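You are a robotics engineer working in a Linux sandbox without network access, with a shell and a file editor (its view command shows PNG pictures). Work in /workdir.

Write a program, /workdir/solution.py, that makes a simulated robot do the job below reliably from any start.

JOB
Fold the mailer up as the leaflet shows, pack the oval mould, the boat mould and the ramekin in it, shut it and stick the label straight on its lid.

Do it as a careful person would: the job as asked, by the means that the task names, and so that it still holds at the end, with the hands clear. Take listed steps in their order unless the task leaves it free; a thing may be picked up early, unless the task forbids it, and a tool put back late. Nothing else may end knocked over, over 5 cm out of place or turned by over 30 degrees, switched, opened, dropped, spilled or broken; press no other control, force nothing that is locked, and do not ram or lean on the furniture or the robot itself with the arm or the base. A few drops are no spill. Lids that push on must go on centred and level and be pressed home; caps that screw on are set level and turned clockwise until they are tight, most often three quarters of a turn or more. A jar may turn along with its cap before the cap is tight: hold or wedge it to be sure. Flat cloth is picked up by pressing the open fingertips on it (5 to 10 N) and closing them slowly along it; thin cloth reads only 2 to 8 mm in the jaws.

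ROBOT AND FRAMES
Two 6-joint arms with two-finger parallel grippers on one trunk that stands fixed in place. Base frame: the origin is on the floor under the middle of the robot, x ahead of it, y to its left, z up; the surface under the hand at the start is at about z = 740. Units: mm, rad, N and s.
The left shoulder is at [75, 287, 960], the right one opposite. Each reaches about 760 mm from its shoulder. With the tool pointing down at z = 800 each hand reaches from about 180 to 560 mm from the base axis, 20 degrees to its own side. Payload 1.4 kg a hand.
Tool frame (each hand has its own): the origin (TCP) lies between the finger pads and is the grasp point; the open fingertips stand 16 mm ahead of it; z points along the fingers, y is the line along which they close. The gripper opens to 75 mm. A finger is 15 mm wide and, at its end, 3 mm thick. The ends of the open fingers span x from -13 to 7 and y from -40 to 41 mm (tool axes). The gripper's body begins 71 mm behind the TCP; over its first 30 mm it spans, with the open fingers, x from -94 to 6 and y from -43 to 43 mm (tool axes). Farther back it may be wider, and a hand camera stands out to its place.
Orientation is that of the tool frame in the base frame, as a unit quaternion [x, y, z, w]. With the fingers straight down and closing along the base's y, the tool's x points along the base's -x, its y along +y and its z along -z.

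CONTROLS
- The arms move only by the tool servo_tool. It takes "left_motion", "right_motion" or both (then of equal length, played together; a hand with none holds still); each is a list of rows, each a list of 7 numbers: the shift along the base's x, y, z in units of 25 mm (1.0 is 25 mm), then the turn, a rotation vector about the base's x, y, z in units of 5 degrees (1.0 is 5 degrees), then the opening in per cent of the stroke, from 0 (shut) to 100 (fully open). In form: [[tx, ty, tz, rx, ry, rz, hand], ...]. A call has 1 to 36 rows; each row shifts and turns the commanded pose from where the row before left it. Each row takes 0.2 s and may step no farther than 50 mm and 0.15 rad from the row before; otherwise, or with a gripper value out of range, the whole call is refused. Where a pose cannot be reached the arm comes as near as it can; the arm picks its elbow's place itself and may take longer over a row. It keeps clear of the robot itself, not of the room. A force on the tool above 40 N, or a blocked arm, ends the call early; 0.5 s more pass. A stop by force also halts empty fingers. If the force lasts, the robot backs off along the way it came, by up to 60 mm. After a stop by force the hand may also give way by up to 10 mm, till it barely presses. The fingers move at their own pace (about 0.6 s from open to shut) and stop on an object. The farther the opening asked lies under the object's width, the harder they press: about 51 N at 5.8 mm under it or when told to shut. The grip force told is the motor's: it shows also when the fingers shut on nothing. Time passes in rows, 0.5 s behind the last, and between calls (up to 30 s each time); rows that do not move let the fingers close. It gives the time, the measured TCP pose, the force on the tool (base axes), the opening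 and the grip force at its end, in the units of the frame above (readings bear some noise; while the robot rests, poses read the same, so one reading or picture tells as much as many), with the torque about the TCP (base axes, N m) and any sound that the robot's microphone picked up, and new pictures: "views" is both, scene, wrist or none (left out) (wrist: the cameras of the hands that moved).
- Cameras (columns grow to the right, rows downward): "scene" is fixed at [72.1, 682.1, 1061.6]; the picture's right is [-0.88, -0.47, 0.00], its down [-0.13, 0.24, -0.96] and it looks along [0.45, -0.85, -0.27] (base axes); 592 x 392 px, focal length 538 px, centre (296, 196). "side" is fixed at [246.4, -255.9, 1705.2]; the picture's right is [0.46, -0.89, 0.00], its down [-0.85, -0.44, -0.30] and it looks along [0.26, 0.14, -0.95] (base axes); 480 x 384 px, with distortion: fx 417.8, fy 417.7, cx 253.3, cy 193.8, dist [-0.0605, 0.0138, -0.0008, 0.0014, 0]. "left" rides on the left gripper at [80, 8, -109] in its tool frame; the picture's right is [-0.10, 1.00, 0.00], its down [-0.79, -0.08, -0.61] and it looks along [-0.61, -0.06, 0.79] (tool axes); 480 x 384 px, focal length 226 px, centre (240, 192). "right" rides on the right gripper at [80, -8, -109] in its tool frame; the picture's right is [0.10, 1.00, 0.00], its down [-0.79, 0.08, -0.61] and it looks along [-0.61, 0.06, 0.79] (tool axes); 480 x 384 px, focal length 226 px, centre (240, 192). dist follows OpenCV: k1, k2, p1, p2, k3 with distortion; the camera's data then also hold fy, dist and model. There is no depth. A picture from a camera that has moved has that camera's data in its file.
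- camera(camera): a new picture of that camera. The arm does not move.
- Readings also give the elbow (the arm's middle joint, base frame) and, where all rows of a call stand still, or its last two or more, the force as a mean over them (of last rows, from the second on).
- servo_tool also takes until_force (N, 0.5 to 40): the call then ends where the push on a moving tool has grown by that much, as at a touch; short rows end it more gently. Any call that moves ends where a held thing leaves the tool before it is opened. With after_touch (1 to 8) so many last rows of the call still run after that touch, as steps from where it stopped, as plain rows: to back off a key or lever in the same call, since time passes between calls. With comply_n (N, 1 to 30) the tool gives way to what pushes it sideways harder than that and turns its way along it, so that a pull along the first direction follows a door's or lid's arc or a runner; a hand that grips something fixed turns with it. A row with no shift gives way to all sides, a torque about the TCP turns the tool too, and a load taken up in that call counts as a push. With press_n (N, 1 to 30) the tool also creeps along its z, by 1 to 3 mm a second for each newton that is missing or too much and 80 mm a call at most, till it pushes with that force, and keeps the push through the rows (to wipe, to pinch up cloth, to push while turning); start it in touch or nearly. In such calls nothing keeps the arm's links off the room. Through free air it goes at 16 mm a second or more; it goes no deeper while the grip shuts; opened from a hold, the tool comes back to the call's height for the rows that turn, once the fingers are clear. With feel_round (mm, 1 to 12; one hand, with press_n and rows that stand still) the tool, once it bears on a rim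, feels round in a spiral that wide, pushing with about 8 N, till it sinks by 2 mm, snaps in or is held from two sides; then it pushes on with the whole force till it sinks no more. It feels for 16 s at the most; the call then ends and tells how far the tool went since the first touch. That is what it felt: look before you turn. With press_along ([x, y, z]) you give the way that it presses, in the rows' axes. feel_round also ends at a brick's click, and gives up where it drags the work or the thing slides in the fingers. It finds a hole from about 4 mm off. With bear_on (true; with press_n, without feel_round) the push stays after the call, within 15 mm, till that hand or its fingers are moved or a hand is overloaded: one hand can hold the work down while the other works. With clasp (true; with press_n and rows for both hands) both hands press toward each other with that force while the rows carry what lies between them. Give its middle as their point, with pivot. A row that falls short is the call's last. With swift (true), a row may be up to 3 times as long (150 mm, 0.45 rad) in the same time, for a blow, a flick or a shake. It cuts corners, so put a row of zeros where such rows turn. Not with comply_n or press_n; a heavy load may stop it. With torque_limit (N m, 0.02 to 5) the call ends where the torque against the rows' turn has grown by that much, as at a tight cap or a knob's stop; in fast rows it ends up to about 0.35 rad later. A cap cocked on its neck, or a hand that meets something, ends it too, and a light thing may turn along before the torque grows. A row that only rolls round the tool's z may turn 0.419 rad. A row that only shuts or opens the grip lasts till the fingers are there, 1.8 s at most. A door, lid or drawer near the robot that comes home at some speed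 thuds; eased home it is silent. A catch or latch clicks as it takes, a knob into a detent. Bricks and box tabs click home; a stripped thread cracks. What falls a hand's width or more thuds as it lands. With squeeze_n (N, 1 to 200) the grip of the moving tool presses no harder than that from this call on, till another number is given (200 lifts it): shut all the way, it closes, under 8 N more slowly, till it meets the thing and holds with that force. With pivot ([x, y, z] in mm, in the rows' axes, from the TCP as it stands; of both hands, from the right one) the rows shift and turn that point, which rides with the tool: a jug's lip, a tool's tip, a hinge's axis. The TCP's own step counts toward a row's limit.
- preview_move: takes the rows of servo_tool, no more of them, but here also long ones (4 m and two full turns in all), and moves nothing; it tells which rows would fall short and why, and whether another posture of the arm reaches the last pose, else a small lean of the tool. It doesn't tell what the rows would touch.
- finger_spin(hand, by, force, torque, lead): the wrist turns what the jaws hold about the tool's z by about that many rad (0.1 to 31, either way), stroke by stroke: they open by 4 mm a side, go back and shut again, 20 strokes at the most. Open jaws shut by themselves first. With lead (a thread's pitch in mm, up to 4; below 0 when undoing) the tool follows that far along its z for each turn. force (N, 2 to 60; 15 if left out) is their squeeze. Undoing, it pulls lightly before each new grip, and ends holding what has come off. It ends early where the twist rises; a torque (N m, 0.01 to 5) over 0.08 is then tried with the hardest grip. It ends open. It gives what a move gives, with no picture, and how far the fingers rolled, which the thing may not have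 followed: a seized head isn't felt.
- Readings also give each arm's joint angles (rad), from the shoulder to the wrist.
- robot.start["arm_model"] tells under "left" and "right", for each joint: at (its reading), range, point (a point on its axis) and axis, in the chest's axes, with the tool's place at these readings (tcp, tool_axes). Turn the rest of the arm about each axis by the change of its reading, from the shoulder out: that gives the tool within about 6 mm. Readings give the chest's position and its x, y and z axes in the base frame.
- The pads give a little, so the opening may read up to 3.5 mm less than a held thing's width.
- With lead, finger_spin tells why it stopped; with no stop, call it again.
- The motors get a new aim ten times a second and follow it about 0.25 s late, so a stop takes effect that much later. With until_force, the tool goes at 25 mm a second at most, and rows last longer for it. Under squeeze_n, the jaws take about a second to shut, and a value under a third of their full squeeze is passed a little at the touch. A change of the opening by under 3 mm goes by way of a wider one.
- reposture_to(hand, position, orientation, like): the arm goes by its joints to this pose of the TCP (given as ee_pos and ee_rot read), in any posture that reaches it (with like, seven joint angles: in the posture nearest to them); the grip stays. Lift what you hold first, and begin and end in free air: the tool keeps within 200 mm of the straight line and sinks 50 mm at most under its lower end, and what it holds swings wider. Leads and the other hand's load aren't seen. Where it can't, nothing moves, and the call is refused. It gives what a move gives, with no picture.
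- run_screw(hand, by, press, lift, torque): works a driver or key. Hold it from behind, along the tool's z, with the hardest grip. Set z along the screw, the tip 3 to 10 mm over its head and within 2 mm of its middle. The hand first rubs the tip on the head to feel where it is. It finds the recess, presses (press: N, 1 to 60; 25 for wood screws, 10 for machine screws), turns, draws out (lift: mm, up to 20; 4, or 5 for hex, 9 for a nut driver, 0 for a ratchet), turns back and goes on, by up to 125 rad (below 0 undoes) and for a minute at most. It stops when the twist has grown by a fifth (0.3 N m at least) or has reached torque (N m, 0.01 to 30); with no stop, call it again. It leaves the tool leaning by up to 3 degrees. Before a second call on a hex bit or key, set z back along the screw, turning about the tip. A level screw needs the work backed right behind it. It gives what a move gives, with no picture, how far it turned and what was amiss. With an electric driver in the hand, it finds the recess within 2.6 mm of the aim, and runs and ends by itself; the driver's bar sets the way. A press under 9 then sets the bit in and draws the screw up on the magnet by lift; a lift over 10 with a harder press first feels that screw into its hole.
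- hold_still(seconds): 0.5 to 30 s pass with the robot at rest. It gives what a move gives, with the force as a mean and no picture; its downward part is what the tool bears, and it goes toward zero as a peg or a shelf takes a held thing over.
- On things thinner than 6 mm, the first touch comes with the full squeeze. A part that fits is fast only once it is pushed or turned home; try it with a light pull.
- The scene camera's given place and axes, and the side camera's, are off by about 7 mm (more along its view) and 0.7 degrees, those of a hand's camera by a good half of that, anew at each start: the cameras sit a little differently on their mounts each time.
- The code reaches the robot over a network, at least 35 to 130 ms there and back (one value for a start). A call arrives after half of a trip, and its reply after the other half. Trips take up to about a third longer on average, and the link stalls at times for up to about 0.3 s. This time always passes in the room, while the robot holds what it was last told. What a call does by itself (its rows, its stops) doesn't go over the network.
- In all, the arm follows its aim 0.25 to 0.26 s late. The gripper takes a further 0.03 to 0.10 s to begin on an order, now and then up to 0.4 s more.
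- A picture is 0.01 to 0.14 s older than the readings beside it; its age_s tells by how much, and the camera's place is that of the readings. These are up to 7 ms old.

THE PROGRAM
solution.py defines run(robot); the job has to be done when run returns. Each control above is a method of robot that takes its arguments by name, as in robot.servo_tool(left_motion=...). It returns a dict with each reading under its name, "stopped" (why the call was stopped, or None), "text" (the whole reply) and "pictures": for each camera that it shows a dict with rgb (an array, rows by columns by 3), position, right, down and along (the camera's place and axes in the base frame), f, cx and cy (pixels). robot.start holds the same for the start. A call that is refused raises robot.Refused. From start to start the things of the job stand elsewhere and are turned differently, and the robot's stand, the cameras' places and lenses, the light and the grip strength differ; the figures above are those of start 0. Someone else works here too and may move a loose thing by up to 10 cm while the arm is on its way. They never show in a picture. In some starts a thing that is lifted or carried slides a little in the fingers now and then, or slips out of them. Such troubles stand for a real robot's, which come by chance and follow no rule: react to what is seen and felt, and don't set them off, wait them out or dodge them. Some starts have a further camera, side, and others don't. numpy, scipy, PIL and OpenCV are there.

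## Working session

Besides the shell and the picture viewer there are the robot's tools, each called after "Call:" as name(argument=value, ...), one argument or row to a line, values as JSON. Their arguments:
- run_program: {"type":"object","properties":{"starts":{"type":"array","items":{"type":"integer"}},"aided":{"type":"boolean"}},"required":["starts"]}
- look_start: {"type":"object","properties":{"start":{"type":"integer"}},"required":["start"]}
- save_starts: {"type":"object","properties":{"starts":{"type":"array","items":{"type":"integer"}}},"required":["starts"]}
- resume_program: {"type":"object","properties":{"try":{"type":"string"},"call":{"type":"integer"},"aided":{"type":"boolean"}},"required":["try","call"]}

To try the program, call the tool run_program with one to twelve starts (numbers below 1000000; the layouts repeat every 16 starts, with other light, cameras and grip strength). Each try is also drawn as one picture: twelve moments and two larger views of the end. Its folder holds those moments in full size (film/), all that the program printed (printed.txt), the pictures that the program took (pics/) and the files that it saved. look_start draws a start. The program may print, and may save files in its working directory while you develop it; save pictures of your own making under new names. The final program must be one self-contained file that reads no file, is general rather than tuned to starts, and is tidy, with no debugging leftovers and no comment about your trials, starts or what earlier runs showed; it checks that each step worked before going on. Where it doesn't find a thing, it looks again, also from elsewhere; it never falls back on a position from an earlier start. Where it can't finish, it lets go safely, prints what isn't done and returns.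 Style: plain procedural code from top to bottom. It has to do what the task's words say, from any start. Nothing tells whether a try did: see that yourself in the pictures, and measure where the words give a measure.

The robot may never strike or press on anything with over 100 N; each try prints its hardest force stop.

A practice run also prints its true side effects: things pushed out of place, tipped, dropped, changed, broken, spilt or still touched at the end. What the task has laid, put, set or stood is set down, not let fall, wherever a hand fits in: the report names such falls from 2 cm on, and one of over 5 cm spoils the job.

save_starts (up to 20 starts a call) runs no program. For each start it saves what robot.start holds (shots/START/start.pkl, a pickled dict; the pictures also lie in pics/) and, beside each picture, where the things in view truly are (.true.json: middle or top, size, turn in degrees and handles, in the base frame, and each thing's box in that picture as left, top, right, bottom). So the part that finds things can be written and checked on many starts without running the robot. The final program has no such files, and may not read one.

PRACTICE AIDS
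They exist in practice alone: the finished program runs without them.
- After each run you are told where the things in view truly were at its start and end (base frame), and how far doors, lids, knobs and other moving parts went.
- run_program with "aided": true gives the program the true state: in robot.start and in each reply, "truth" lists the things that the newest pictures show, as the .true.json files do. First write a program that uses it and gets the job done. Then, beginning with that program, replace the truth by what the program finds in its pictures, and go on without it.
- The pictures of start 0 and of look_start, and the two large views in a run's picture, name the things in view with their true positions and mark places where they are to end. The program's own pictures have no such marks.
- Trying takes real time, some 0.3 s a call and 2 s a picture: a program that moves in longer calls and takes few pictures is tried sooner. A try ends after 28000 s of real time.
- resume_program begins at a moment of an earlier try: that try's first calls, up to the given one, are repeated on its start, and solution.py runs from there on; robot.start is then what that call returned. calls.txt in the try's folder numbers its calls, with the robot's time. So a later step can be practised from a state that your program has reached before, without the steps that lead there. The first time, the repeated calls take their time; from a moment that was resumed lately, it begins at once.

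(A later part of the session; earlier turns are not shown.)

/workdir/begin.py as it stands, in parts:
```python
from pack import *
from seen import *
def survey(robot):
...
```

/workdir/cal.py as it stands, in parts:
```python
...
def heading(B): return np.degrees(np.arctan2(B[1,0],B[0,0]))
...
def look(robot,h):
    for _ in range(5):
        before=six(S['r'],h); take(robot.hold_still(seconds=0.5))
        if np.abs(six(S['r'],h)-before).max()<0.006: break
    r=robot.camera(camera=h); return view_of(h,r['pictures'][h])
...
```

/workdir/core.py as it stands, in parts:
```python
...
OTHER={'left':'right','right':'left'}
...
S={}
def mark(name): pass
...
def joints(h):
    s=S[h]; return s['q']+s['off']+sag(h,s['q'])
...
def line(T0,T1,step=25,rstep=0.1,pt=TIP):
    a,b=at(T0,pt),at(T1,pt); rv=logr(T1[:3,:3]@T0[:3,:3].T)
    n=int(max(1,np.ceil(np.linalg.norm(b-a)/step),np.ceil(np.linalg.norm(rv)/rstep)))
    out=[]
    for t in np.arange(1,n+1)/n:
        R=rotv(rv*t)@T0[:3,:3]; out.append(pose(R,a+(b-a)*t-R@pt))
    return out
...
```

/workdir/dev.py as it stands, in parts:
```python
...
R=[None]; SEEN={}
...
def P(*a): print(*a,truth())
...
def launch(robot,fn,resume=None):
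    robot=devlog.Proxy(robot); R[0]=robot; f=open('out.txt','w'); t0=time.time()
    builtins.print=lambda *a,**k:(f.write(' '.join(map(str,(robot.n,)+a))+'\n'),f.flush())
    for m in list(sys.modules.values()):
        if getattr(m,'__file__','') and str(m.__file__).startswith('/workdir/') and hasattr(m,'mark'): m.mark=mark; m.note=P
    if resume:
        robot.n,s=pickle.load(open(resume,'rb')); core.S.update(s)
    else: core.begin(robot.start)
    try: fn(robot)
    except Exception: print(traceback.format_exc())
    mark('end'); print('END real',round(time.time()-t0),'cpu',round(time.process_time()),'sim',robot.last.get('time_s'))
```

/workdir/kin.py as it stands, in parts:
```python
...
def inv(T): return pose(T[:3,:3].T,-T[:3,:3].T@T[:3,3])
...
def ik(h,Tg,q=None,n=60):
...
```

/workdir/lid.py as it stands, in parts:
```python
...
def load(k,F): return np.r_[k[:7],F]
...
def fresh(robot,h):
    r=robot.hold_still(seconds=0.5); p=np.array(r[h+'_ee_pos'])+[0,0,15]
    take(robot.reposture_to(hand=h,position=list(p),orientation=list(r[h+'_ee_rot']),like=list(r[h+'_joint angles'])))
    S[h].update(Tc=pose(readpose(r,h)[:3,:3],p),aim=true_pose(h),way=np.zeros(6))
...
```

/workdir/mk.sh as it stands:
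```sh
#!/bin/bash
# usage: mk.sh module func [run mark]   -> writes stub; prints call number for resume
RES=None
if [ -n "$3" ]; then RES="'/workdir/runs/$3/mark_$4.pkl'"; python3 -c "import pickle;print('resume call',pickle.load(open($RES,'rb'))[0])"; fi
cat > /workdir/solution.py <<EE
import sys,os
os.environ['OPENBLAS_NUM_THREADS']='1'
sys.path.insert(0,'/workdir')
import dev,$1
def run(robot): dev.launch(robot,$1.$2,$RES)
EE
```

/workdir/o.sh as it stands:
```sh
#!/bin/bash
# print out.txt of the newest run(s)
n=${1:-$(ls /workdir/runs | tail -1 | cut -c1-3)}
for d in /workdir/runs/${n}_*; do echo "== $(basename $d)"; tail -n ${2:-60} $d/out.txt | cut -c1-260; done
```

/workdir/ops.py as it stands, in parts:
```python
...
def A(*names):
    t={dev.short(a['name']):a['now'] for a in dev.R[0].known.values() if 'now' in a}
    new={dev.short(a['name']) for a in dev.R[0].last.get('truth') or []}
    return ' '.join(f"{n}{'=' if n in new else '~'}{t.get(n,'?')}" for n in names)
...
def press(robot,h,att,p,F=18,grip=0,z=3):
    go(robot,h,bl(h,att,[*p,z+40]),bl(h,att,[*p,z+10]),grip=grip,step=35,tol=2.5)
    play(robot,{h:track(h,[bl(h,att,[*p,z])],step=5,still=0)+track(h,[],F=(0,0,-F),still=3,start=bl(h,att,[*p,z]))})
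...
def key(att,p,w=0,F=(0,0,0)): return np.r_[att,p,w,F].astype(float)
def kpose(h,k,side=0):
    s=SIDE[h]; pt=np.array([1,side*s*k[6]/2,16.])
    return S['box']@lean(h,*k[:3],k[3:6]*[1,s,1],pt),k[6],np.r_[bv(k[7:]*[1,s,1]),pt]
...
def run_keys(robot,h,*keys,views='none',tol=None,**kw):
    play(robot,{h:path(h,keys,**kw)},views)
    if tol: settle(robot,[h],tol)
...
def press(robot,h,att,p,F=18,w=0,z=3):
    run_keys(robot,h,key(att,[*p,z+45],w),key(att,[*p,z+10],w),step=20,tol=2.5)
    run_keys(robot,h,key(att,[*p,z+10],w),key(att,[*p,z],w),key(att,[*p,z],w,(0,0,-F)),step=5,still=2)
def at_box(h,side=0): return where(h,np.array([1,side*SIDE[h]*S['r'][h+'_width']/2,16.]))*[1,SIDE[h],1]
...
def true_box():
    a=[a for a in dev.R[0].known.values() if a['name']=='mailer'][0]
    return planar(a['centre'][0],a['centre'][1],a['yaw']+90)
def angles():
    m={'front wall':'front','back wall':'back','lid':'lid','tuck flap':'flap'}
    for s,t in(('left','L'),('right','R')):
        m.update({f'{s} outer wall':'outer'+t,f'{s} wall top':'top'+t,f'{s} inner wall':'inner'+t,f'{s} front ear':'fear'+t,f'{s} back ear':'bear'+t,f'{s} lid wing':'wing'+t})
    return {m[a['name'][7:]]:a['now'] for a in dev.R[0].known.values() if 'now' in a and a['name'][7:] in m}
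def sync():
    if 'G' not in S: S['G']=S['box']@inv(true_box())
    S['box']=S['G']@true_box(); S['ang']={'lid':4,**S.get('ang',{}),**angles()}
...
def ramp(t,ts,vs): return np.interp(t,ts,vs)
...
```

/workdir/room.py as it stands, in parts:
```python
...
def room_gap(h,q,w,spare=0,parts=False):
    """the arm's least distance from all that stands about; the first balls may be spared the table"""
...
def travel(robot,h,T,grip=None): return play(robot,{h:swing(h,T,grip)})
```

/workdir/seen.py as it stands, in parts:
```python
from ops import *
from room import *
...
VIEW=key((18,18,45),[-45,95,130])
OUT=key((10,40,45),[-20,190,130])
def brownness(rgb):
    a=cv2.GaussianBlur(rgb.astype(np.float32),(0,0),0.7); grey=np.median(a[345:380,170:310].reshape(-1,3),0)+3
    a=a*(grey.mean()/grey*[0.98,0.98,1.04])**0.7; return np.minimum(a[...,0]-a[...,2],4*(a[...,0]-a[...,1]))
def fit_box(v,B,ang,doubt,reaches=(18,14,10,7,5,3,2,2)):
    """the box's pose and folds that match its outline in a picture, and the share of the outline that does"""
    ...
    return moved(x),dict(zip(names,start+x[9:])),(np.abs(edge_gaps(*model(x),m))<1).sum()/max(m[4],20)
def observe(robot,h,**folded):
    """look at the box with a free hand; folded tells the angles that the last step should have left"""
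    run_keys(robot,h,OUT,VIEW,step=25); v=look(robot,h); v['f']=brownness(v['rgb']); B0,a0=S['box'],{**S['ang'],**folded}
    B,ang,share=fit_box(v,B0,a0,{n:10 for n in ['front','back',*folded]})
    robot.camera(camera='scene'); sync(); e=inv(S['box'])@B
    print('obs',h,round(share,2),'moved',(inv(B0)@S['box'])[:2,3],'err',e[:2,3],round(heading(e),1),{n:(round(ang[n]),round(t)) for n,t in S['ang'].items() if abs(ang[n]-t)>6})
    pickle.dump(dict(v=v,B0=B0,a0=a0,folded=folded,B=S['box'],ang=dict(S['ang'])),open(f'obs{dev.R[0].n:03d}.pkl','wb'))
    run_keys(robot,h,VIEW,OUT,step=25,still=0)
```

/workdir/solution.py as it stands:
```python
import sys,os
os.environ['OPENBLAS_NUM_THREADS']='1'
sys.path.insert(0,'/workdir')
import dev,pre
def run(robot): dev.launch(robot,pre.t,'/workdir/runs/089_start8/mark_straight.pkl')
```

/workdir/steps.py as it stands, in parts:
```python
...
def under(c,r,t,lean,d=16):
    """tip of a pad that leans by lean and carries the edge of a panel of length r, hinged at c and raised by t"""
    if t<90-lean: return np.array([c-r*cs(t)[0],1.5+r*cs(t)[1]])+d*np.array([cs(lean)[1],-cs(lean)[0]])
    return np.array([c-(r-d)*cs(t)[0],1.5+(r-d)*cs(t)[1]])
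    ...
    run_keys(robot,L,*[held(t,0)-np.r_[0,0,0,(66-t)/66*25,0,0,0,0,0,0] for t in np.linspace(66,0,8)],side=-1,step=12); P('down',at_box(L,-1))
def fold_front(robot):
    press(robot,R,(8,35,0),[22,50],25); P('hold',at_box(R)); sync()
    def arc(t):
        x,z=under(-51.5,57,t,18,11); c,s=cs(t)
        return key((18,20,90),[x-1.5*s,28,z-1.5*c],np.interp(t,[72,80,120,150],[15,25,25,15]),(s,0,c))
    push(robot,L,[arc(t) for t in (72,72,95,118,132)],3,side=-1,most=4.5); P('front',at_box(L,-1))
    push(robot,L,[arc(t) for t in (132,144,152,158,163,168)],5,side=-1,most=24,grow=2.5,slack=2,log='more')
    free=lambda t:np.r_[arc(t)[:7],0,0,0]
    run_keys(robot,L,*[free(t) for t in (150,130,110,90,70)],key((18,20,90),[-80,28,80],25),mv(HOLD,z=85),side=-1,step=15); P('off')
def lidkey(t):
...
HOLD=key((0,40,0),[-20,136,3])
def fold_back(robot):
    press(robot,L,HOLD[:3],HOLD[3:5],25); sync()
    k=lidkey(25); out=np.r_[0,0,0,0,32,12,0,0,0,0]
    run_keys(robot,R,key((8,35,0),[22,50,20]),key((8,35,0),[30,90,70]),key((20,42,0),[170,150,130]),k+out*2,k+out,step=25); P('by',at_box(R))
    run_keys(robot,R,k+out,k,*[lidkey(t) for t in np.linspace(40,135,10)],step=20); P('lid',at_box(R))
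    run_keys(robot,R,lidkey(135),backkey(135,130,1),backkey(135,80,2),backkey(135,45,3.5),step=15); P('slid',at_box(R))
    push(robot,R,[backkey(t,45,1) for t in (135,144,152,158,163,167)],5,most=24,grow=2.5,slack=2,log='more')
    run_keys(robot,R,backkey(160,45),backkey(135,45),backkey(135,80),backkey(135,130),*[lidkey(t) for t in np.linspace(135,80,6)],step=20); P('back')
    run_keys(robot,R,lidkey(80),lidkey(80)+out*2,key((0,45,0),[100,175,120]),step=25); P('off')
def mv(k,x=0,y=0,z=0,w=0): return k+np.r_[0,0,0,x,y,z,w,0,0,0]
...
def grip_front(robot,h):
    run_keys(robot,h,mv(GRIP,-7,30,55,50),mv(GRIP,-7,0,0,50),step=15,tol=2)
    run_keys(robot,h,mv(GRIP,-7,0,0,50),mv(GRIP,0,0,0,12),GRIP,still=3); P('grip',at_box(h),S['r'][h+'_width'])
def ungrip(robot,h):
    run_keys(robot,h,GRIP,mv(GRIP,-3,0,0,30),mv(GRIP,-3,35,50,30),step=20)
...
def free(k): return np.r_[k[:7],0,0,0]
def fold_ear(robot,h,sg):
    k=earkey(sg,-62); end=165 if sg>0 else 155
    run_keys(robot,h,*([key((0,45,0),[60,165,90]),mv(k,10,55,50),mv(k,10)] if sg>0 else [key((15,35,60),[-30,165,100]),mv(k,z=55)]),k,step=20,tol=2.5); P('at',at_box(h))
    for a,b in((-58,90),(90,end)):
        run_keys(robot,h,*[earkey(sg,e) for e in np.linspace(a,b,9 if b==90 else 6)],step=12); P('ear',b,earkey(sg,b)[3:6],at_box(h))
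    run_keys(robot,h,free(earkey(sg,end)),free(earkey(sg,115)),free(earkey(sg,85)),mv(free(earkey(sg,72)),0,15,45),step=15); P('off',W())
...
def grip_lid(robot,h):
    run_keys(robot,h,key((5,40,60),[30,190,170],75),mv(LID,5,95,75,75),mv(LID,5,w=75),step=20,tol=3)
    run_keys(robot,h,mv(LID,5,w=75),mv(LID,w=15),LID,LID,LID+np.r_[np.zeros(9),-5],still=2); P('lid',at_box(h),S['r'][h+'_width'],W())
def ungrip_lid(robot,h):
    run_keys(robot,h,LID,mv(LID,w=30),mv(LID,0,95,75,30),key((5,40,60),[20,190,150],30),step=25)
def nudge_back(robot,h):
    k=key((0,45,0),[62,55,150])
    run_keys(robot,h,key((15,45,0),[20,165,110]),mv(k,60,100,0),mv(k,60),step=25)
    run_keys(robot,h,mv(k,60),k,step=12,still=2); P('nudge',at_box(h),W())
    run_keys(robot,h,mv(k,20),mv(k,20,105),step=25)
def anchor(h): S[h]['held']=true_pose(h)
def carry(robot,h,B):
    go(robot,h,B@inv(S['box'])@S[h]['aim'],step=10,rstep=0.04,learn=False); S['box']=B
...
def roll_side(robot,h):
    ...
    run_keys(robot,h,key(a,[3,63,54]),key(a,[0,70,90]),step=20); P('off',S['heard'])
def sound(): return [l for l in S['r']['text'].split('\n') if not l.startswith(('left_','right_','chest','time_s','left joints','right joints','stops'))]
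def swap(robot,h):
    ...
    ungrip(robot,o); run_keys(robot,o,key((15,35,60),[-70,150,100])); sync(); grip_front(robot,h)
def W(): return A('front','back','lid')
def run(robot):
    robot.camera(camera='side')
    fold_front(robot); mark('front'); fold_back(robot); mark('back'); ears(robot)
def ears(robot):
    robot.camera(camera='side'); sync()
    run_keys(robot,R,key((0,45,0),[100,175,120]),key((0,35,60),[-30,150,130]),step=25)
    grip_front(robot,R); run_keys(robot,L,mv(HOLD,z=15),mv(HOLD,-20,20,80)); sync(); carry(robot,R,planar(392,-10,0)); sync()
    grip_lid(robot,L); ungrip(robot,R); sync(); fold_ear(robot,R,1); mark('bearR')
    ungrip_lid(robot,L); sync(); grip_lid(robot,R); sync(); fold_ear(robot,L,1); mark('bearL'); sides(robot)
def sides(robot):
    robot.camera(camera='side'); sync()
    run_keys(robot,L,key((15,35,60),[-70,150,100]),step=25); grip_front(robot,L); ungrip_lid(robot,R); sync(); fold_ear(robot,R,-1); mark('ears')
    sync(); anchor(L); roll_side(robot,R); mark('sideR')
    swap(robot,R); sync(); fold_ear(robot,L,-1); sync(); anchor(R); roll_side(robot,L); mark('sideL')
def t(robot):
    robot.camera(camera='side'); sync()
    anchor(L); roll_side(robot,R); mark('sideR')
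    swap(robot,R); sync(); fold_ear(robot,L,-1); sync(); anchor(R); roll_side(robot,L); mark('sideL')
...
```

```bash
cd /workdir && cat > pre.py <<'EE'
from begin import *
def liftkey(t,depth,N,steep):
    """the fingertip that carries the blank's front edge, raised by t about the back crease, so far up its pad"""
    back=ramp(t,[15,35],[steep,18]); x,z=under(51.5,160,t,back,depth); c,s=cs(t)
    return key((back,ramp(t,[10,40],[12,20]),90),[x,24,z],ramp(t,[15,45],[75,30]),(N*c+s,0,c-N*s*(depth<5)))
def heldkey(t,w):
    c,s=cs(t); return key((18,20,90),[39.8-103*c,24,33+103*s],w)
PIN=key((-10,45,60),[92,-24,3])
def prefold(robot,N=5):
    steep=np.clip((S['box'][0,3]-318)/1.8,4,18); k=free(liftkey(0,2,0,steep)); log=lambda n:P(n,at_box(L,-1),W())
    travel(robot,L,kpose(L,mv(k,-3,0,70),-1)[0],75); travel(robot,R,kpose(R,mv(PIN,z=55))[0],0); press(robot,R,PIN[:3],PIN[3:5],24)
    run_keys(robot,L,mv(k,-3,0,70),mv(k,-7,0,8),side=-1,step=15,tol=1.5)
    run_keys(robot,L,mv(k,-7,0,8),load(mv(k,-7),(0,0,-4)),side=-1,step=4)
    run_keys(robot,L,load(mv(k,-7),(0,0,-4)),load(k,(N+1,0,-3)),side=-1,step=2,still=2); log('touch')
    for ts in((0,2,4,8,16),(16,22,28),(28,34)):
        run_keys(robot,L,*[liftkey(t,2,N,steep) for t in ts],side=-1,step=5); log(liftkey(ts[-1],2,N,steep)[3:6])
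    low=free(liftkey(7,16,0,steep))
    run_keys(robot,L,*[liftkey(t,2,n,steep) for t,n in((34,N),(24,N),(16,2))],mv(low,-10,0,30),mv(low,-10),side=-1,step=8,tol=2); log('rest')
    for ts in((7,7,12,18),(18,24,30),(30,38,46,54,62)):
        run_keys(robot,L,*[liftkey(t,ramp(t,[20,60],[16,24]),ramp(t,[15,35],[3,1]),steep) for t in ts],side=-1,step=6); log('arc')
    run_keys(robot,L,heldkey(66,25),heldkey(66,10),heldkey(66,0),side=-1,step=10,still=3); P('pinch',at_box(L,-1),S['r']['left_width'])
    run_keys(robot,R,mv(PIN,z=12),key((0,42,70),[105,90,70]),key((5,40,90),[60,150,130]),step=20); P('free')
    run_keys(robot,L,*[heldkey(t,0) for t in np.linspace(66,0,8)],side=-1,step=12); P('down',at_box(L,-1),W())
    carry(robot,L,S['work']); P('carried',at_box(L,-1))
def t(robot):
    S['work'][0,3]=390
    fresh(robot,L); fresh(robot,R); robot.camera(camera='scene'); prefold(robot); robot.camera(camera='scene'); P(W()); mark('pre'); observe(robot,R,front=69,back=29)
EE
./mk.sh pre t 089_start8 straight
```

```text
resume call 96
```

Call:
resume_program(
  try="089_start8",
  call=96,
  aided=true,
)

```text
start 8: the program ran to its end; ended at 208 s after 32 calls; force stops 0; side effects: none; picture: runs/092_start8/film.png
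truly, at the start (base frame, mm): mailer middle [275.0, -117.0, 741.0], turned -90.0 degrees; oval mould middle [281.0, -426.0, 749.0], turned -66.0 degrees; mailer inside top [279.0, -117.0, 743.0], turned -90.0 degrees; boat mould middle [511.0, 170.0, 748.0], turned 128.0 degrees; ramekin middle [419.0, 116.0, 751.0], turned -2.0 degrees; label middle [448.0, -364.0, 815.0], turned -71.0 degrees; plain silver cup middle [268.0, 375.0, 753.0], turned -141.0 degrees; fluted gold cup middle [344.0, 375.0, 753.0], turned -141.0 degrees; plain silver cup middle [268.0, 450.0, 753.0], turned -154.0 degrees; mailer right wall top middle [276.0, -267.0, 741.0], turned to -0.0 degrees (shut 90.0, open 0.0); fluted gold cup middle [344.0, 450.0, 753.0], turned -154.0 degrees; mailer right outer wall middle [276.0, -234.0, 741.0], turned to -0.0 degrees (shut 90.0, open 0.0); mailer right inner wall middle [276.0, -298.0, 741.0], turned to -0.0 degrees (shut 90.0, open 0.0); plain silver cup middle [268.0, 300.0, 753.0], turned -128.0 degrees; mailer right back ear middle [355.0, -224.0, 741.0], turned to 0.0 degrees (shut 90.0, open 0.0); fluted gold cup middle [344.0, 300.0, 753.0], turned -128.0 degrees
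truly, at the end (base frame, mm): mailer middle [320.0, -47.0, 742.0], turned -91.0 degrees; oval mould middle [281.0, -426.0, 749.0], turned -66.0 degrees; mailer inside top [324.0, -47.0, 743.0], turned -91.0 degrees; boat mould middle [511.0, 170.0, 748.0], turned 128.0 degrees; ramekin middle [414.0, 219.0, 751.0], turned -61.0 degrees; label middle [448.0, -364.0, 815.0], turned -71.0 degrees; mailer left outer wall middle [322.0, 70.0, 742.0], turned to 0.3 degrees (shut 90.0, open 0.0); mailer back wall middle [401.0, -48.0, 741.0], turned to 0.2 degrees (shut 90.0, open 0.0); mailer front wall middle [240.0, -46.0, 742.0], turned to 0.1 degrees (shut 90.0, open 0.0); mailer left back ear middle [401.0, 59.0, 742.0], turned to 0.2 degrees (shut 90.0, open 0.0); mailer left front ear middle [243.0, 61.0, 742.0], turned to 0.0 degrees (shut 90.0, open 0.0); mailer left wall top middle [322.0, 103.0, 742.0], turned to 0.3 degrees (shut 90.0, open 0.0); mailer right outer wall middle [319.0, -165.0, 742.0], turned to 0.2 degrees (shut 90.0, open 0.0); mailer left inner wall middle [323.0, 134.0, 742.0], turned to -0.0 degrees (shut 90.0, open 0.0); mailer right wall top middle [319.0, -197.0, 742.0], turned to 0.5 degrees (shut 90.0, open 0.0); mailer right front ear middle [240.0, -154.0, 742.0], turned to 0.1 degrees (shut 90.0, open 0.0)
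truly, parts that move: mailer right wall top turns from 90 (shut) to 0 (open) degrees: -0 at the start, -0 to 0.6 on the way, 0.5 at the end; mailer right outer wall turns from 90 (shut) to 0 (open) degrees: -0 at the start, -0 to 0.2 on the way, 0.2 at the end; mailer right inner wall turns from 90 (shut) to 0 (open) degrees: -0 at the start, -0 to -0 on the way, -0 at the end; mailer right back ear turns from 90 (shut) to 0 (open) degrees: 0 at the start, 0 to 0.1 on the way, 0.1 at the end; mailer left outer wall turns from 90 (shut) to 0 (open) degrees: -0 at the start, -0 to 1.2 on the way, 0.3 at the end; mailer left wall top turns from 90 (shut) to 0 (open) degrees: 0.3 at the start, 0.3 to 0.3 on the way, 0.3 at the end; mailer left front ear turns from 90 (shut) to 0 (open) degrees: 0 at the start, 0 to 0 on the way, 0 at the end; mailer left back ear turns from 90 (shut) to 0 (open) degrees: 0 at the start, 0 to 0.2 on the way, 0.2 at the end
```

```bash
cd /workdir && ./o.sh "" 100 | grep -v "swing\|spy\|creep" | cut -c1-190
```

```text
== 092_start8
109 touch [-108.3   27.8    2.5] front=0.1 back=-0.0 lid=0.1  @[320.0, -47.0, 742.0] -1 t0
110 [-102.1   24.    43.6] [-101.    28.2   37.6] front=4.0 back=11.0 lid=0.2 back=11 front=4 @[321.0, -47.0, 751.0] -1 t11
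111 [-89.3  24.   74.7] [-60.2  20.9  80.8] front=0.1 back=0.3 lid=0.2 back=0 front=0 @[320.0, -47.0, 742.0] -1 t0
112 [-80.6  24.   89.1] [-55.8  23.   94.5] front=0.1 back=0.3 lid=0.2  @[320.0, -47.0, 742.0] -1 t0
115 rest [-114.2   23.5    6. ] front=0.1 back=0.3 lid=0.2  @[320.0, -47.0, 742.0] -1 t0
116 arc [-80.8  16.7  38.9] front=0.1 back=0.2 lid=0.2  @[320.0, -47.0, 742.0] -1 t0
117 arc [-69.9  17.6  69.2] front=0.1 back=0.2 lid=0.2  @[320.0, -47.0, 742.0] -1 t0
118 arc [ -7.1  21.4 123.8] front~0.1 back=0.2 lid=0.2  @[320.0, -47.0, 742.0] -1 t0
119 pinch [ -1.7  22.4 127.5] 0.0  @[320.0, -47.0, 742.0] -1 t0
120 free  @[320.0, -47.0, 742.0] -1 t0
121 down [-63.6  23.4  32. ] front=0.1 back=0.2 lid~0.2  @[320.0, -47.0, 742.0] -1 t0
122 carried [-63.1  23.4  32.8]  @[320.0, -47.0, 742.0] -1 t0
123 front=0.1 back=0.2 lid~0.2  @[320.0, -47.0, 742.0] -1 t0
123 MARK pre
127 obs right 0.13 moved [-71.1  -7. ] err [65.4 -5.5] 5.9 {'back': (24, 0), 'front': (69, 0)}
128 NOTE right hand out of reach, approached as far as the arm can row 2 (row 2: the arm would meet the other arm; short by 19.0 mm and 0.017 rad)
128 MARK end
128 END real 56 cpu 3 sim 207.7
```

```bash
cd /workdir && python3 - <<'EE'
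s=open('pre.py').read()
s=s.replace("def heldkey","""def rubkey(t,N,steep):
    \"\"\"the fingertip that lifts the blank's front edge by friction, raised by t about the back crease\"\"\"
    c,s=cs(t); return key((steep,12,90),[51.5-160*c,24,160*s-0.5],75,(N*c+1.2*s,0,1.2*c-N*s))
def heldkey""")
s=s.replace("k=free(liftkey(0,2,0,steep))","k=free(rubkey(0,0,steep))")
s=s.replace("""    for ts in((0,2,4,8,16),(16,22,28),(28,34)):
        run_keys(robot,L,*[liftkey(t,2,N,steep) for t in ts],side=-1,step=5); log(liftkey(ts[-1],2,N,steep)[3:6])""","""    for ts in((0,2,4,8,14),(14,18),(18,22),(22,26),(26,30)):
        run_keys(robot,L,*[rubkey(t,N,steep) for t in ts],side=-1,step=5); log((ts[-1],S['r']['left_ft_force']))""")
s=s.replace("*[liftkey(t,2,n,steep) for t,n in((34,N),(24,N),(16,2))]","*[rubkey(t,n,steep) for t,n in((30,N),(22,N),(16,2))]").replace("c-N*s*(depth<5)","c")
s=s.replace("log('rest')","log('rest'); assert angles()['back']>3")
open('pre.py','w').write(s)
EE
./mk.sh pre t 089_start8 straight
```

```text
resume call 96
```

Call:
resume_program(
  try="089_start8",
  call=96,
  aided=true,
)

```text
start 8: the program ran to its end; ended at 181 s after 22 calls; force stops 0; side effects: sb box is still touched; sb box back is still touched; picture: runs/093_start8/film.png
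truly, at the start (base frame, mm): mailer middle [275.0, -117.0, 741.0], turned -90.0 degrees; oval mould middle [281.0, -426.0, 749.0], turned -66.0 degrees; mailer inside top [279.0, -117.0, 743.0], turned -90.0 degrees; boat mould middle [511.0, 170.0, 748.0], turned 128.0 degrees; ramekin middle [419.0, 116.0, 751.0], turned -2.0 degrees; label middle [448.0, -364.0, 815.0], turned -71.0 degrees; plain silver cup middle [268.0, 375.0, 753.0], turned -141.0 degrees; fluted gold cup middle [344.0, 375.0, 753.0], turned -141.0 degrees; plain silver cup middle [268.0, 450.0, 753.0], turned -154.0 degrees; mailer right wall top middle [276.0, -267.0, 741.0], turned to -0.0 degrees (shut 90.0, open 0.0); fluted gold cup middle [344.0, 450.0, 753.0], turned -154.0 degrees; mailer right outer wall middle [276.0, -234.0, 741.0], turned to -0.0 degrees (shut 90.0, open 0.0); mailer right inner wall middle [276.0, -298.0, 741.0], turned to -0.0 degrees (shut 90.0, open 0.0); plain silver cup middle [268.0, 300.0, 753.0], turned -128.0 degrees; mailer right back ear middle [355.0, -224.0, 741.0], turned to 0.0 degrees (shut 90.0, open 0.0); fluted gold cup middle [344.0, 300.0, 753.0], turned -128.0 degrees
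truly, at the end (base frame, mm): mailer middle [320.0, -47.0, 743.0], turned -91.0 degrees; oval mould middle [281.0, -426.0, 749.0], turned -66.0 degrees; mailer inside top [324.0, -47.0, 745.0], turned -91.0 degrees; boat mould middle [511.0, 170.0, 748.0], turned 128.0 degrees; ramekin middle [414.0, 219.0, 751.0], turned -61.0 degrees; label middle [448.0, -364.0, 815.0], turned -71.0 degrees; mailer back wall middle [401.0, -48.0, 741.0], turned to 2.0 degrees (shut 90.0, open 0.0); mailer front wall middle [240.0, -46.0, 746.0], turned to 0.2 degrees (shut 90.0, open 0.0); mailer lid middle [480.0, -49.0, 742.0], turned to 0.4 degrees (shut 90.0, open 0.0); mailer left front ear middle [243.0, 61.0, 746.0], turned to 0.0 degrees (shut 90.0, open 0.0); mailer left back ear middle [401.0, 59.0, 742.0], turned to 0.2 degrees (shut 90.0, open 0.0); mailer left lid wing middle [481.0, 49.0, 742.0], turned to 0.4 degrees (shut 90.0, open 0.0); mailer left outer wall middle [322.0, 70.0, 743.0], turned to 0.3 degrees (shut 90.0, open 0.0); mailer right back ear middle [398.0, -155.0, 742.0], turned to 0.1 degrees (shut 90.0, open 0.0); mailer right lid wing middle [479.0, -147.0, 742.0], turned to 0.1 degrees (shut 90.0, open 0.0); mailer right front ear middle [240.0, -153.0, 746.0], turned to 0.1 degrees (shut 90.0, open 0.0)
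truly, parts that move: mailer right wall top turns from 90 (shut) to 0 (open) degrees: -0 at the start, -0 to 0.6 on the way, 0.6 at the end; mailer right outer wall turns from 90 (shut) to 0 (open) degrees: -0 at the start, -0 to -0 on the way, -0 at the end; mailer right inner wall turns from 90 (shut) to 0 (open) degrees: -0 at the start, -0 to -0 on the way, -0 at the end; mailer right back ear turns from 90 (shut) to 0 (open) degrees: 0 at the start, 0 to 0.1 on the way, 0.1 at the end; mailer left outer wall turns from 90 (shut) to 0 (open) degrees: -0 at the start, -0 to 1 on the way, 0.3 at the end; mailer left wall top turns from 90 (shut) to 0 (open) degrees: 0.3 at the start, 0.3 to 0.3 on the way, 0.3 at the end; mailer left front ear turns from 90 (shut) to 0 (open) degrees: 0 at the start, 0 to 0 on the way, 0 at the end; mailer left back ear turns from 90 (shut) to 0 (open) degrees: 0 at the start, 0 to 0.2 on the way, 0.2 at the end
```

```bash
cd /workdir && ./o.sh "" 100 | grep -v "swing\|spy\|creep" | cut -c1-190
```

```text
== 093_start8
108 touch [-105.9   25.5    2.8] front=0.1 back=-0.0 lid=0.1  @[320.0, -47.0, 742.0] -1 t0
109 (14, [-4.9, 0.3, -3.5]) [-101.7   26.5   33.4] front=3.5 back=9.8 lid=0.2 back=10 front=4 @[321.0, -47.0, 750.0] -1 t10
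110 (18, [-5.2, 1.6, -4.3]) [-99.3  26.3  43.7] front=4.7 back=12.9 lid=0.2 back=13 @[322.0, -47.0, 753.0] -1 t13
111 (22, [-5.9, 1.4, -4.7]) [-96.6  26.9  53.2] front=5.8 back=16.2 lid=0.3 back=16 front=6 @[323.0, -47.0, 756.0] -1 t16
112 (26, [-6.3, 0.5, -3.9]) [-92.3  26.6  64.8] front=5.9 back=20.5 lid=0.4 back=20 @[324.0, -47.0, 760.0] -1 t21
113 (30, [-2.4, -0.6, -3.8]) [-84.9  27.6  72.3] front=0.2 back=1.1 lid=0.4 back=1 front=0 @[320.0, -47.0, 743.0] -1 t1
118 rest [-118.1   25.6    3.8] front=0.2 back=1.9 lid=0.4  @[320.0, -47.0, 743.0] -1 t2
118 Traceback (most recent call last):
  File "/workdir/dev.py", line 20, in launch
    try: fn(robot)
         ~~^^^^^^^
  File "/workdir/pre.py", line 30, in t
    fresh(robot,L); fresh(robot,R); robot.camera(camera='scene'); prefold(robot); robot.camera(camera='scene'); P(W()); mark('pre'); observe(robot,R,front=69,back=29)
                                                                  ~~~~~~~^^^^^^^
  File "/workdir/pre.py", line 21, in prefold
    run_keys(robot,L,*[rubkey(t,n,steep) for t,n in((30,N),(22,N),(16,2))],mv(low,-10,0,30),mv(low,-10),side=-1,step=8,tol=2); log('rest'); assert angles()['back']>3
                                                                                                                                                   ^^^^^^^^^^^^^^^^^^
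AssertionError

118 MARK end
118 END real 43 cpu 2 sim 181.4
```

```bash
cd /workdir && cat > pre.py <<'EE'
from begin import *
def rubkey(t,N,steep):
    """the fingertip that lifts the blank's front edge by friction, raised by t about the back crease"""
    c,s=cs(t); return key((steep,12,90),[51.5-160*c,24,160*s-0.5],75,(N*c+1.2*s,0,1.2*c-N*s))
def liftkey(t):
    """the same fingertip once the edge rests on its pad"""
    x,z=under(51.5,160,t,18,ramp(t,[35,60],[16,24])); c,s=cs(t); N=ramp(t,[35,50],[3.5,1.2])
    return key((18,20,90),[x,24,z],ramp(t,[40,60],[75,30]),(N*c,0,0.3*N*s))
def heldkey(t,w):
    c,s=cs(t); return key((18,20,90),[39.8-103*c,24,33+103*s],w)
PIN=key((-10,45,60),[92,-24,3])
def touch_edge(robot,k,N):
    """set the fingertip on the table before the front edge and slide it up against the edge"""
    run_keys(robot,L,mv(k,-7,0,25),mv(k,-7,0,8),side=-1,step=10,tol=1.5)
    run_keys(robot,L,mv(k,-7,0,8),load(mv(k,-7),(0,0,-4)),side=-1,step=4)
    run_keys(robot,L,load(mv(k,-7),(0,0,-4)),load(k,(N+1,0,-3)),side=-1,step=2,still=2)
def prefold(robot,N=5):
    steep=np.clip((S['box'][0,3]-318)/1.8,4,18); k=free(rubkey(0,0,steep)); log=lambda n:P(n,at_box(L,-1),W())
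    travel(robot,L,kpose(L,mv(k,-3,0,70),-1)[0],75); travel(robot,R,kpose(R,mv(PIN,z=55))[0],0); press(robot,R,PIN[:3],PIN[3:5],24)
    touch_edge(robot,k,N); log('touch')
    run_keys(robot,L,*[rubkey(t,N,steep) for t in(0,2,4,8,16,25)],side=-1,step=6); log('up')
    run_keys(robot,L,*[rubkey(t,n,steep) for t,n in((25,N),(16,N),(9,N-1))],mv(k,-7,0,22),side=-1,step=6); log('rest')
    touch_edge(robot,k,N-1); log('touch')
    run_keys(robot,L,*[rubkey(t,N,steep) for t in(0,2,4,8,14,20)],side=-1,step=6); log('up')
    run_keys(robot,L,rubkey(20,N,steep),liftkey(35),side=-1,step=6); log('on')
    run_keys(robot,L,*[liftkey(t) for t in np.linspace(35,62,6)],heldkey(66,25),heldkey(66,10),heldkey(66,0),side=-1,step=10,still=3); P('pinch',at_box(L,-1),S['r']['left_width'],W()); assert S['r']['left_width']>1
    run_keys(robot,R,mv(PIN,z=12),key((0,42,70),[105,90,70]),key((5,40,90),[60,150,130]),step=20); P('free')
    run_keys(robot,L,*[heldkey(t,0) for t in np.linspace(66,0,8)],side=-1,step=12); P('down',at_box(L,-1),W())
    carry(robot,L,S['work']); P('carried',at_box(L,-1))
def t(robot):
    S['work'][0,3]=390
    fresh(robot,L); fresh(robot,R); robot.camera(camera='scene'); prefold(robot); robot.camera(camera='scene'); P(W()); mark('pre'); observe(robot,R,front=69,back=29)
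EE
./mk.sh pre t 089_start8 straight
```

```text
resume call 96
```

Call:
resume_program(
  try="089_start8",
  call=96,
  aided=true,
)

```text
start 8: the program ran to its end; ended at 203 s after 29 calls; force stops 0; side effects: sb box front is still touched; picture: runs/094_start8/film.png
truly, at the start (base frame, mm): mailer middle [275.0, -117.0, 741.0], turned -90.0 degrees; oval mould middle [281.0, -426.0, 749.0], turned -66.0 degrees; mailer inside top [279.0, -117.0, 743.0], turned -90.0 degrees; boat mould middle [511.0, 170.0, 748.0], turned 128.0 degrees; ramekin middle [419.0, 116.0, 751.0], turned -2.0 degrees; label middle [448.0, -364.0, 815.0], turned -71.0 degrees; plain silver cup middle [268.0, 375.0, 753.0], turned -141.0 degrees; fluted gold cup middle [344.0, 375.0, 753.0], turned -141.0 degrees; plain silver cup middle [268.0, 450.0, 753.0], turned -154.0 degrees; mailer right wall top middle [276.0, -267.0, 741.0], turned to -0.0 degrees (shut 90.0, open 0.0); fluted gold cup middle [344.0, 450.0, 753.0], turned -154.0 degrees; mailer right outer wall middle [276.0, -234.0, 741.0], turned to -0.0 degrees (shut 90.0, open 0.0); mailer right inner wall middle [276.0, -298.0, 741.0], turned to -0.0 degrees (shut 90.0, open 0.0); plain silver cup middle [268.0, 300.0, 753.0], turned -128.0 degrees; mailer right back ear middle [355.0, -224.0, 741.0], turned to 0.0 degrees (shut 90.0, open 0.0); fluted gold cup middle [344.0, 300.0, 753.0], turned -128.0 degrees
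truly, at the end (base frame, mm): mailer middle [399.0, -39.0, 742.0], turned -90.0 degrees; oval mould middle [281.0, -426.0, 749.0], turned -66.0 degrees; mailer inside top [403.0, -39.0, 743.0], turned -90.0 degrees; boat mould middle [511.0, 170.0, 748.0], turned 128.0 degrees; ramekin middle [414.0, 219.0, 751.0], turned -61.0 degrees; label middle [448.0, -364.0, 815.0], turned -71.0 degrees; mailer front wall middle [337.0, -39.0, 769.0], turned to 68.8 degrees (shut 90.0, open 0.0); mailer left front ear middle [337.0, 68.0, 768.0], turned to 0.0 degrees (shut 90.0, open 0.0); mailer left outer wall middle [398.0, 78.0, 742.0], turned to 0.8 degrees (shut 90.0, open 0.0); mailer right front ear middle [338.0, -147.0, 768.0], turned to 0.1 degrees (shut 90.0, open 0.0); mailer right inner wall middle [399.0, -220.0, 744.0], turned to -0.0 degrees (shut 90.0, open 0.0); mailer right wall top middle [399.0, -189.0, 743.0], turned to 0.5 degrees (shut 90.0, open 0.0); mailer left wall top middle [398.0, 111.0, 743.0], turned to 0.3 degrees (shut 90.0, open 0.0); mailer back wall middle [476.0, -39.0, 755.0], turned to 27.2 degrees (shut 90.0, open 0.0); mailer right outer wall middle [399.0, -157.0, 742.0], turned to 0.8 degrees (shut 90.0, open 0.0); mailer left back ear middle [475.0, 69.0, 754.0], turned to 0.2 degrees (shut 90.0, open 0.0)
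truly, parts that move: mailer right wall top turns from 90 (shut) to 0 (open) degrees: -0 at the start, -0 to 0.6 on the way, 0.5 at the end; mailer right outer wall turns from 90 (shut) to 0 (open) degrees: -0 at the start, -0 to 1.2 on the way, 0.8 at the end; mailer right inner wall turns from 90 (shut) to 0 (open) degrees: -0 at the start, -0 to -0 on the way, -0 at the end; mailer right back ear turns from 90 (shut) to 0 (open) degrees: 0 at the start, 0 to 0.1 on the way, 0.1 at the end; mailer left outer wall turns from 90 (shut) to 0 (open) degrees: -0 at the start, -0 to 1.7 on the way, 0.8 at the end; mailer left wall top turns from 90 (shut) to 0 (open) degrees: 0.3 at the start, 0.3 to 0.3 on the way, 0.3 at the end; mailer left front ear turns from 90 (shut) to 0 (open) degrees: 0 at the start, 0 to 0 on the way, 0 at the end; mailer left back ear turns from 90 (shut) to 0 (open) degrees: 0 at the start, 0 to 0.2 on the way, 0.2 at the end
```

```bash
cd /workdir && ./o.sh "" 100 | grep -v "swing\|spy\|creep" | cut -c1-190
```

```text
== 094_start8
108 touch [-105.2   25.6    2.9] front=0.1 back=-0.0 lid=0.1  @[320.0, -47.0, 742.0] -1 t0
109 up [-93.2  26.8  61.6] front=5.9 back=19.3 lid=0.3 back=19 front=6 @[323.0, -47.0, 759.0] -1 t20
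110 rest [-111.4   23.4   23.8] front=1.2 back=4.7 lid=0.3 back=5 front=1 @[321.0, -47.0, 746.0] -1 t5
113 touch [-106.5   25.7    2.6] front=1.2 back=2.0 lid=0.3 back=2 @[321.0, -47.0, 743.0] -1 t2
114 up [-95.2  26.7  50.3] front=4.6 back=18.0 lid=0.3 back=18 front=5 @[323.0, -47.0, 758.0] -1 t18
115 on [-81.3  26.4  77. ] front=5.9 back=27.8 lid=0.4 back=28 @[327.0, -47.0, 766.0] -1 t28
116 pinch [ -5.1  22.3 126.4] 2.5 front=7.6 back=63.2 lid=0.5 Louter=2 back=63 front=8 @[349.0, -47.0, 788.0] -1 t64
117 free back=59 @[352.0, -48.0, 790.0] -1 t62
118 down [-59.8  20.7  37. ] front=67.6 back=27.4 lid~0.5 back=27 front=68 @[326.0, -48.0, 742.0] -1 t1
119 carried [-58.2  22.2  35.9]  @[399.0, -39.0, 742.0] 0 t1
120 front=68.5 back=27.2 lid~0.5  @[399.0, -39.0, 742.0] 0 t1
120 MARK pre
124 obs right 0.9 moved [7.9 1.2] err [-3.9 -3.9] -0.1 {}
125 MARK end
125 END real 81 cpu 3 sim 203.0
```

```bash
cd /workdir
mkdir -p old && cp steps.py lid.py seen.py pack.py label.py begin.py old/ && mv exp*.py calan*.py lid_0*.py lid_old.py outl*.py mountfit.py shape.py old/ && python3 - <<'EE'
import re
s=open('seen.py').read()
i=s.index('def observe')
s=s[:i]+'''def observe(robot,h,**folded):
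    """look at the box with a free hand; folded tells the angles that the last step should have left"""
    run_keys(robot,h,OUT,VIEW,step=25); v=look(robot,h); v['f']=brownness(v['rgb']); B0,a0=S['box'],{**S['ang'],**folded}
    B,ang,share=fit_box(v,B0,a0,{n:10 for n in ['front','back',*folded]}); S['box'],S['ang']=B,ang
    audit(robot,v,B0,a0,folded,share)
    run_keys(robot,h,VIEW,OUT,step=25,still=0)
def audit(robot,v,B0,a0,folded,share):
    B,ang=S['box'],S['ang']; d=inv(B0)@B; out=dict(v=v,B0=B0,a0=a0,folded=folded); text=''
    if dev.R[0].known:
        robot.camera(camera='scene'); Bt=S['G']@true_box(); true=angles(); e=inv(Bt)@B; out.update(B=Bt,ang=true)
        text=f"err {e[:2,3]} {heading(e):.1f} "+' '.join(f'{n}={ang[n]:.0f}/{t:.0f}' for n,t in true.items() if abs(ang[n]-t)>6 or n in folded)
    print('obs',v['h'],round(share,2),'moved',d[:2,3],round(heading(d),1),text or {n:round(ang[n]) for n in folded})
    pickle.dump(out,open(f'obs{dev.R[0].n:03d}.pkl','wb'))
'''
open('seen.py','w').write(s)
s=open('steps.py').read()
s=s.replace("from ops import *","from seen import *")
a=s.index('def prefold'); b=s.index('def fold_front'); s=s[:a]+s[b:]
s=s.replace("; P('hold',at_box(R)); sync()","").replace("HOLD[3:5],25); sync()","HOLD[3:5],25)").replace("[x-1.5*s,28,z-1.5*c]","[x-1.5*s,24,z-1.5*c]")
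s=s.replace("key((18,20,90),[-80,28,80],25),mv(HOLD,z=85),side=-1","key((18,20,90),[-80,24,80],25),key((18,25,60),[-60,110,120]),side=-1")
a=s.index('def nudge_back'); b=s.index('def anchor'); s=s[:a]+s[b:]
s=s[:s.index('def sound')]+'''def W(): return A('front','back','lid')
def swap(robot,h):
    o=OTHER[h]; ungrip(robot,o); run_keys(robot,o,OUT); observe(robot,h); grip_front(robot,h)
def walls(robot):
    observe(robot,R,front=69,back=28); fold_front(robot); observe(robot,L,front=86); mark('front')
    fold_back(robot); observe(robot,R,back=86,lid=4); mark('back')
def back_ears(robot):
    grip_front(robot,R); run_keys(robot,L,mv(HOLD,z=15),mv(HOLD,-20,20,80)); carry(robot,R,S['work']); observe(robot,L)
    grip_lid(robot,L); ungrip(robot,R); observe(robot,R); fold_ear(robot,R,1); mark('bearR')
    ungrip_lid(robot,L); observe(robot,R,bearR=86); grip_lid(robot,R); observe(robot,L); fold_ear(robot,L,1); observe(robot,L,bearL=86); mark('bearL')
def front_ears(robot):
    grip_front(robot,L); ungrip_lid(robot,R); observe(robot,R); fold_ear(robot,R,-1); S['ang']['fearR']=84; mark('fearR')
    swap(robot,R); observe(robot,L); fold_ear(robot,L,-1); observe(robot,L,fearL=84); mark('ears')
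ROLLED=lambda t:{'outer'+t:90,'top'+t:88,'inner'+t:90,'fear'+t:90,'bear'+t:90,'front':90,'back':90}
def sides(robot):
    anchor(R); roll_side(robot,L); S['ang'].update(ROLLED('L')); mark('sideL')
    swap(robot,L); observe(robot,R); anchor(L); roll_side(robot,R); observe(robot,R,**ROLLED('R')); mark('sideR')
'''
open('steps.py','w').write(s)
EE
cat > chain.py <<'EE'
from pre import *
def frompre(robot):
    fresh(robot,L); fresh(robot,R); walls(robot); back_ears(robot); front_ears(robot); sides(robot)
EE
cat >> dev.py <<'EE'
def watch():
    import room
    play=core.play
    def watched(robot,tracks,*a,**k):
        if 'table' in core.S:
            for h,t in tracks.items():
                q=core.joints(h); least={}
                for T,w,F in t[::2]+t[-1:]:
                    q=core.ik(h,T,q)[0]
                    for n,g in room.room_gap(h,q,w,6,True).items(): least[n]=min(least.get(n,99),g)
                near={n:g for n,g in least.items() if g<6 and n not in('box','table')}
                if near: print('NEAR',h,near)
        return play(robot,tracks,*a,**k)
    for m in list(sys.modules.values()):
        if str(getattr(m,'__file__','')).startswith('/workdir/') and getattr(m,'play',None) is play: m.play=watched
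EE
sed -i 's/^    if resume:/    watch()\n    if resume:/' dev.py && python3 -c "import chain" && ./mk.sh chain frompre 094_start8 pre
```

```text
resume call 120
```

Call:
resume_program(
  try="094_start8",
  call=120,
  aided=true,
)

```text
start 8: the program ran to its end; ended at 567 s after 197 calls; force stops 0; side effects: sb box front is still touched; picture: runs/095_start8/film.png
truly, at the start (base frame, mm): mailer middle [275.0, -117.0, 741.0], turned -90.0 degrees; oval mould middle [281.0, -426.0, 749.0], turned -66.0 degrees; mailer inside top [279.0, -117.0, 743.0], turned -90.0 degrees; boat mould middle [511.0, 170.0, 748.0], turned 128.0 degrees; ramekin middle [419.0, 116.0, 751.0], turned -2.0 degrees; label middle [448.0, -364.0, 815.0], turned -71.0 degrees; plain silver cup middle [268.0, 375.0, 753.0], turned -141.0 degrees; fluted gold cup middle [344.0, 375.0, 753.0], turned -141.0 degrees; plain silver cup middle [268.0, 450.0, 753.0], turned -154.0 degrees; mailer right wall top middle [276.0, -267.0, 741.0], turned to -0.0 degrees (shut 90.0, open 0.0); fluted gold cup middle [344.0, 450.0, 753.0], turned -154.0 degrees; mailer right outer wall middle [276.0, -234.0, 741.0], turned to -0.0 degrees (shut 90.0, open 0.0); mailer right inner wall middle [276.0, -298.0, 741.0], turned to -0.0 degrees (shut 90.0, open 0.0); plain silver cup middle [268.0, 300.0, 753.0], turned -128.0 degrees; mailer right back ear middle [355.0, -224.0, 741.0], turned to 0.0 degrees (shut 90.0, open 0.0); fluted gold cup middle [344.0, 300.0, 753.0], turned -128.0 degrees
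truly, at the end (base frame, mm): mailer middle [391.0, -43.0, 742.0], turned -90.0 degrees; oval mould middle [281.0, -426.0, 749.0], turned -66.0 degrees; mailer inside top [395.0, -43.0, 743.0], turned -90.0 degrees; boat mould middle [511.0, 170.0, 748.0], turned 128.0 degrees; ramekin middle [473.0, 281.0, 751.0], turned -59.0 degrees; label middle [448.0, -364.0, 815.0], turned -71.0 degrees; mailer left front ear middle [362.0, 43.0, 769.0], turned to 89.4 degrees (shut 90.0, open 0.0); mailer left inner wall middle [391.0, 39.0, 772.0], turned to 91.3 degrees (shut 90.0, open 0.0); mailer left wall top middle [391.0, 43.0, 800.0], turned to 88.0 degrees (shut 90.0, open 0.0); mailer left outer wall middle [391.0, 46.0, 771.0], turned to 89.5 degrees (shut 90.0, open 0.0); mailer front wall middle [339.0, -42.0, 770.0], turned to 89.5 degrees (shut 90.0, open 0.0); mailer left back ear middle [421.0, 43.0, 770.0], turned to 89.4 degrees (shut 90.0, open 0.0); mailer back wall middle [443.0, -43.0, 771.0], turned to 88.6 degrees (shut 90.0, open 0.0); mailer left lid wing middle [448.0, 55.0, 850.0], turned to -1.4 degrees (shut 90.0, open 0.0); mailer lid middle [447.0, -43.0, 849.0], turned to -2.3 degrees (shut 90.0, open 0.0); mailer right lid wing middle [447.0, -141.0, 850.0], turned to -0.0 degrees (shut 90.0, open 0.0)
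truly, parts that move: mailer right wall top turns from 90 (shut) to 0 (open) degrees: -0 at the start, -0 to 99.2 on the way, 93.7 at the end; mailer right outer wall turns from 90 (shut) to 0 (open) degrees: -0 at the start, -0 to 90.3 on the way, 89.5 at the end; mailer right inner wall turns from 90 (shut) to 0 (open) degrees: -0 at the start, -0.1 to 107.2 on the way, 85.6 at the end; mailer right back ear turns from 90 (shut) to 0 (open) degrees: 0 at the start, -70.2 to 172 on the way, 89.4 at the end; mailer left outer wall turns from 90 (shut) to 0 (open) degrees: -0 at the start, -0.2 to 90.2 on the way, 89.5 at the end; mailer left wall top turns from 90 (shut) to 0 (open) degrees: 0.3 at the start, 0.1 to 99.1 on the way, 88 at the end; mailer left front ear turns from 90 (shut) to 0 (open) degrees: 0 at the start, -78.9 to 165 on the way, 89.4 at the end; mailer left back ear turns from 90 (shut) to 0 (open) degrees: 0 at the start, -36.9 to 172 on the way, 89.4 at the end
```

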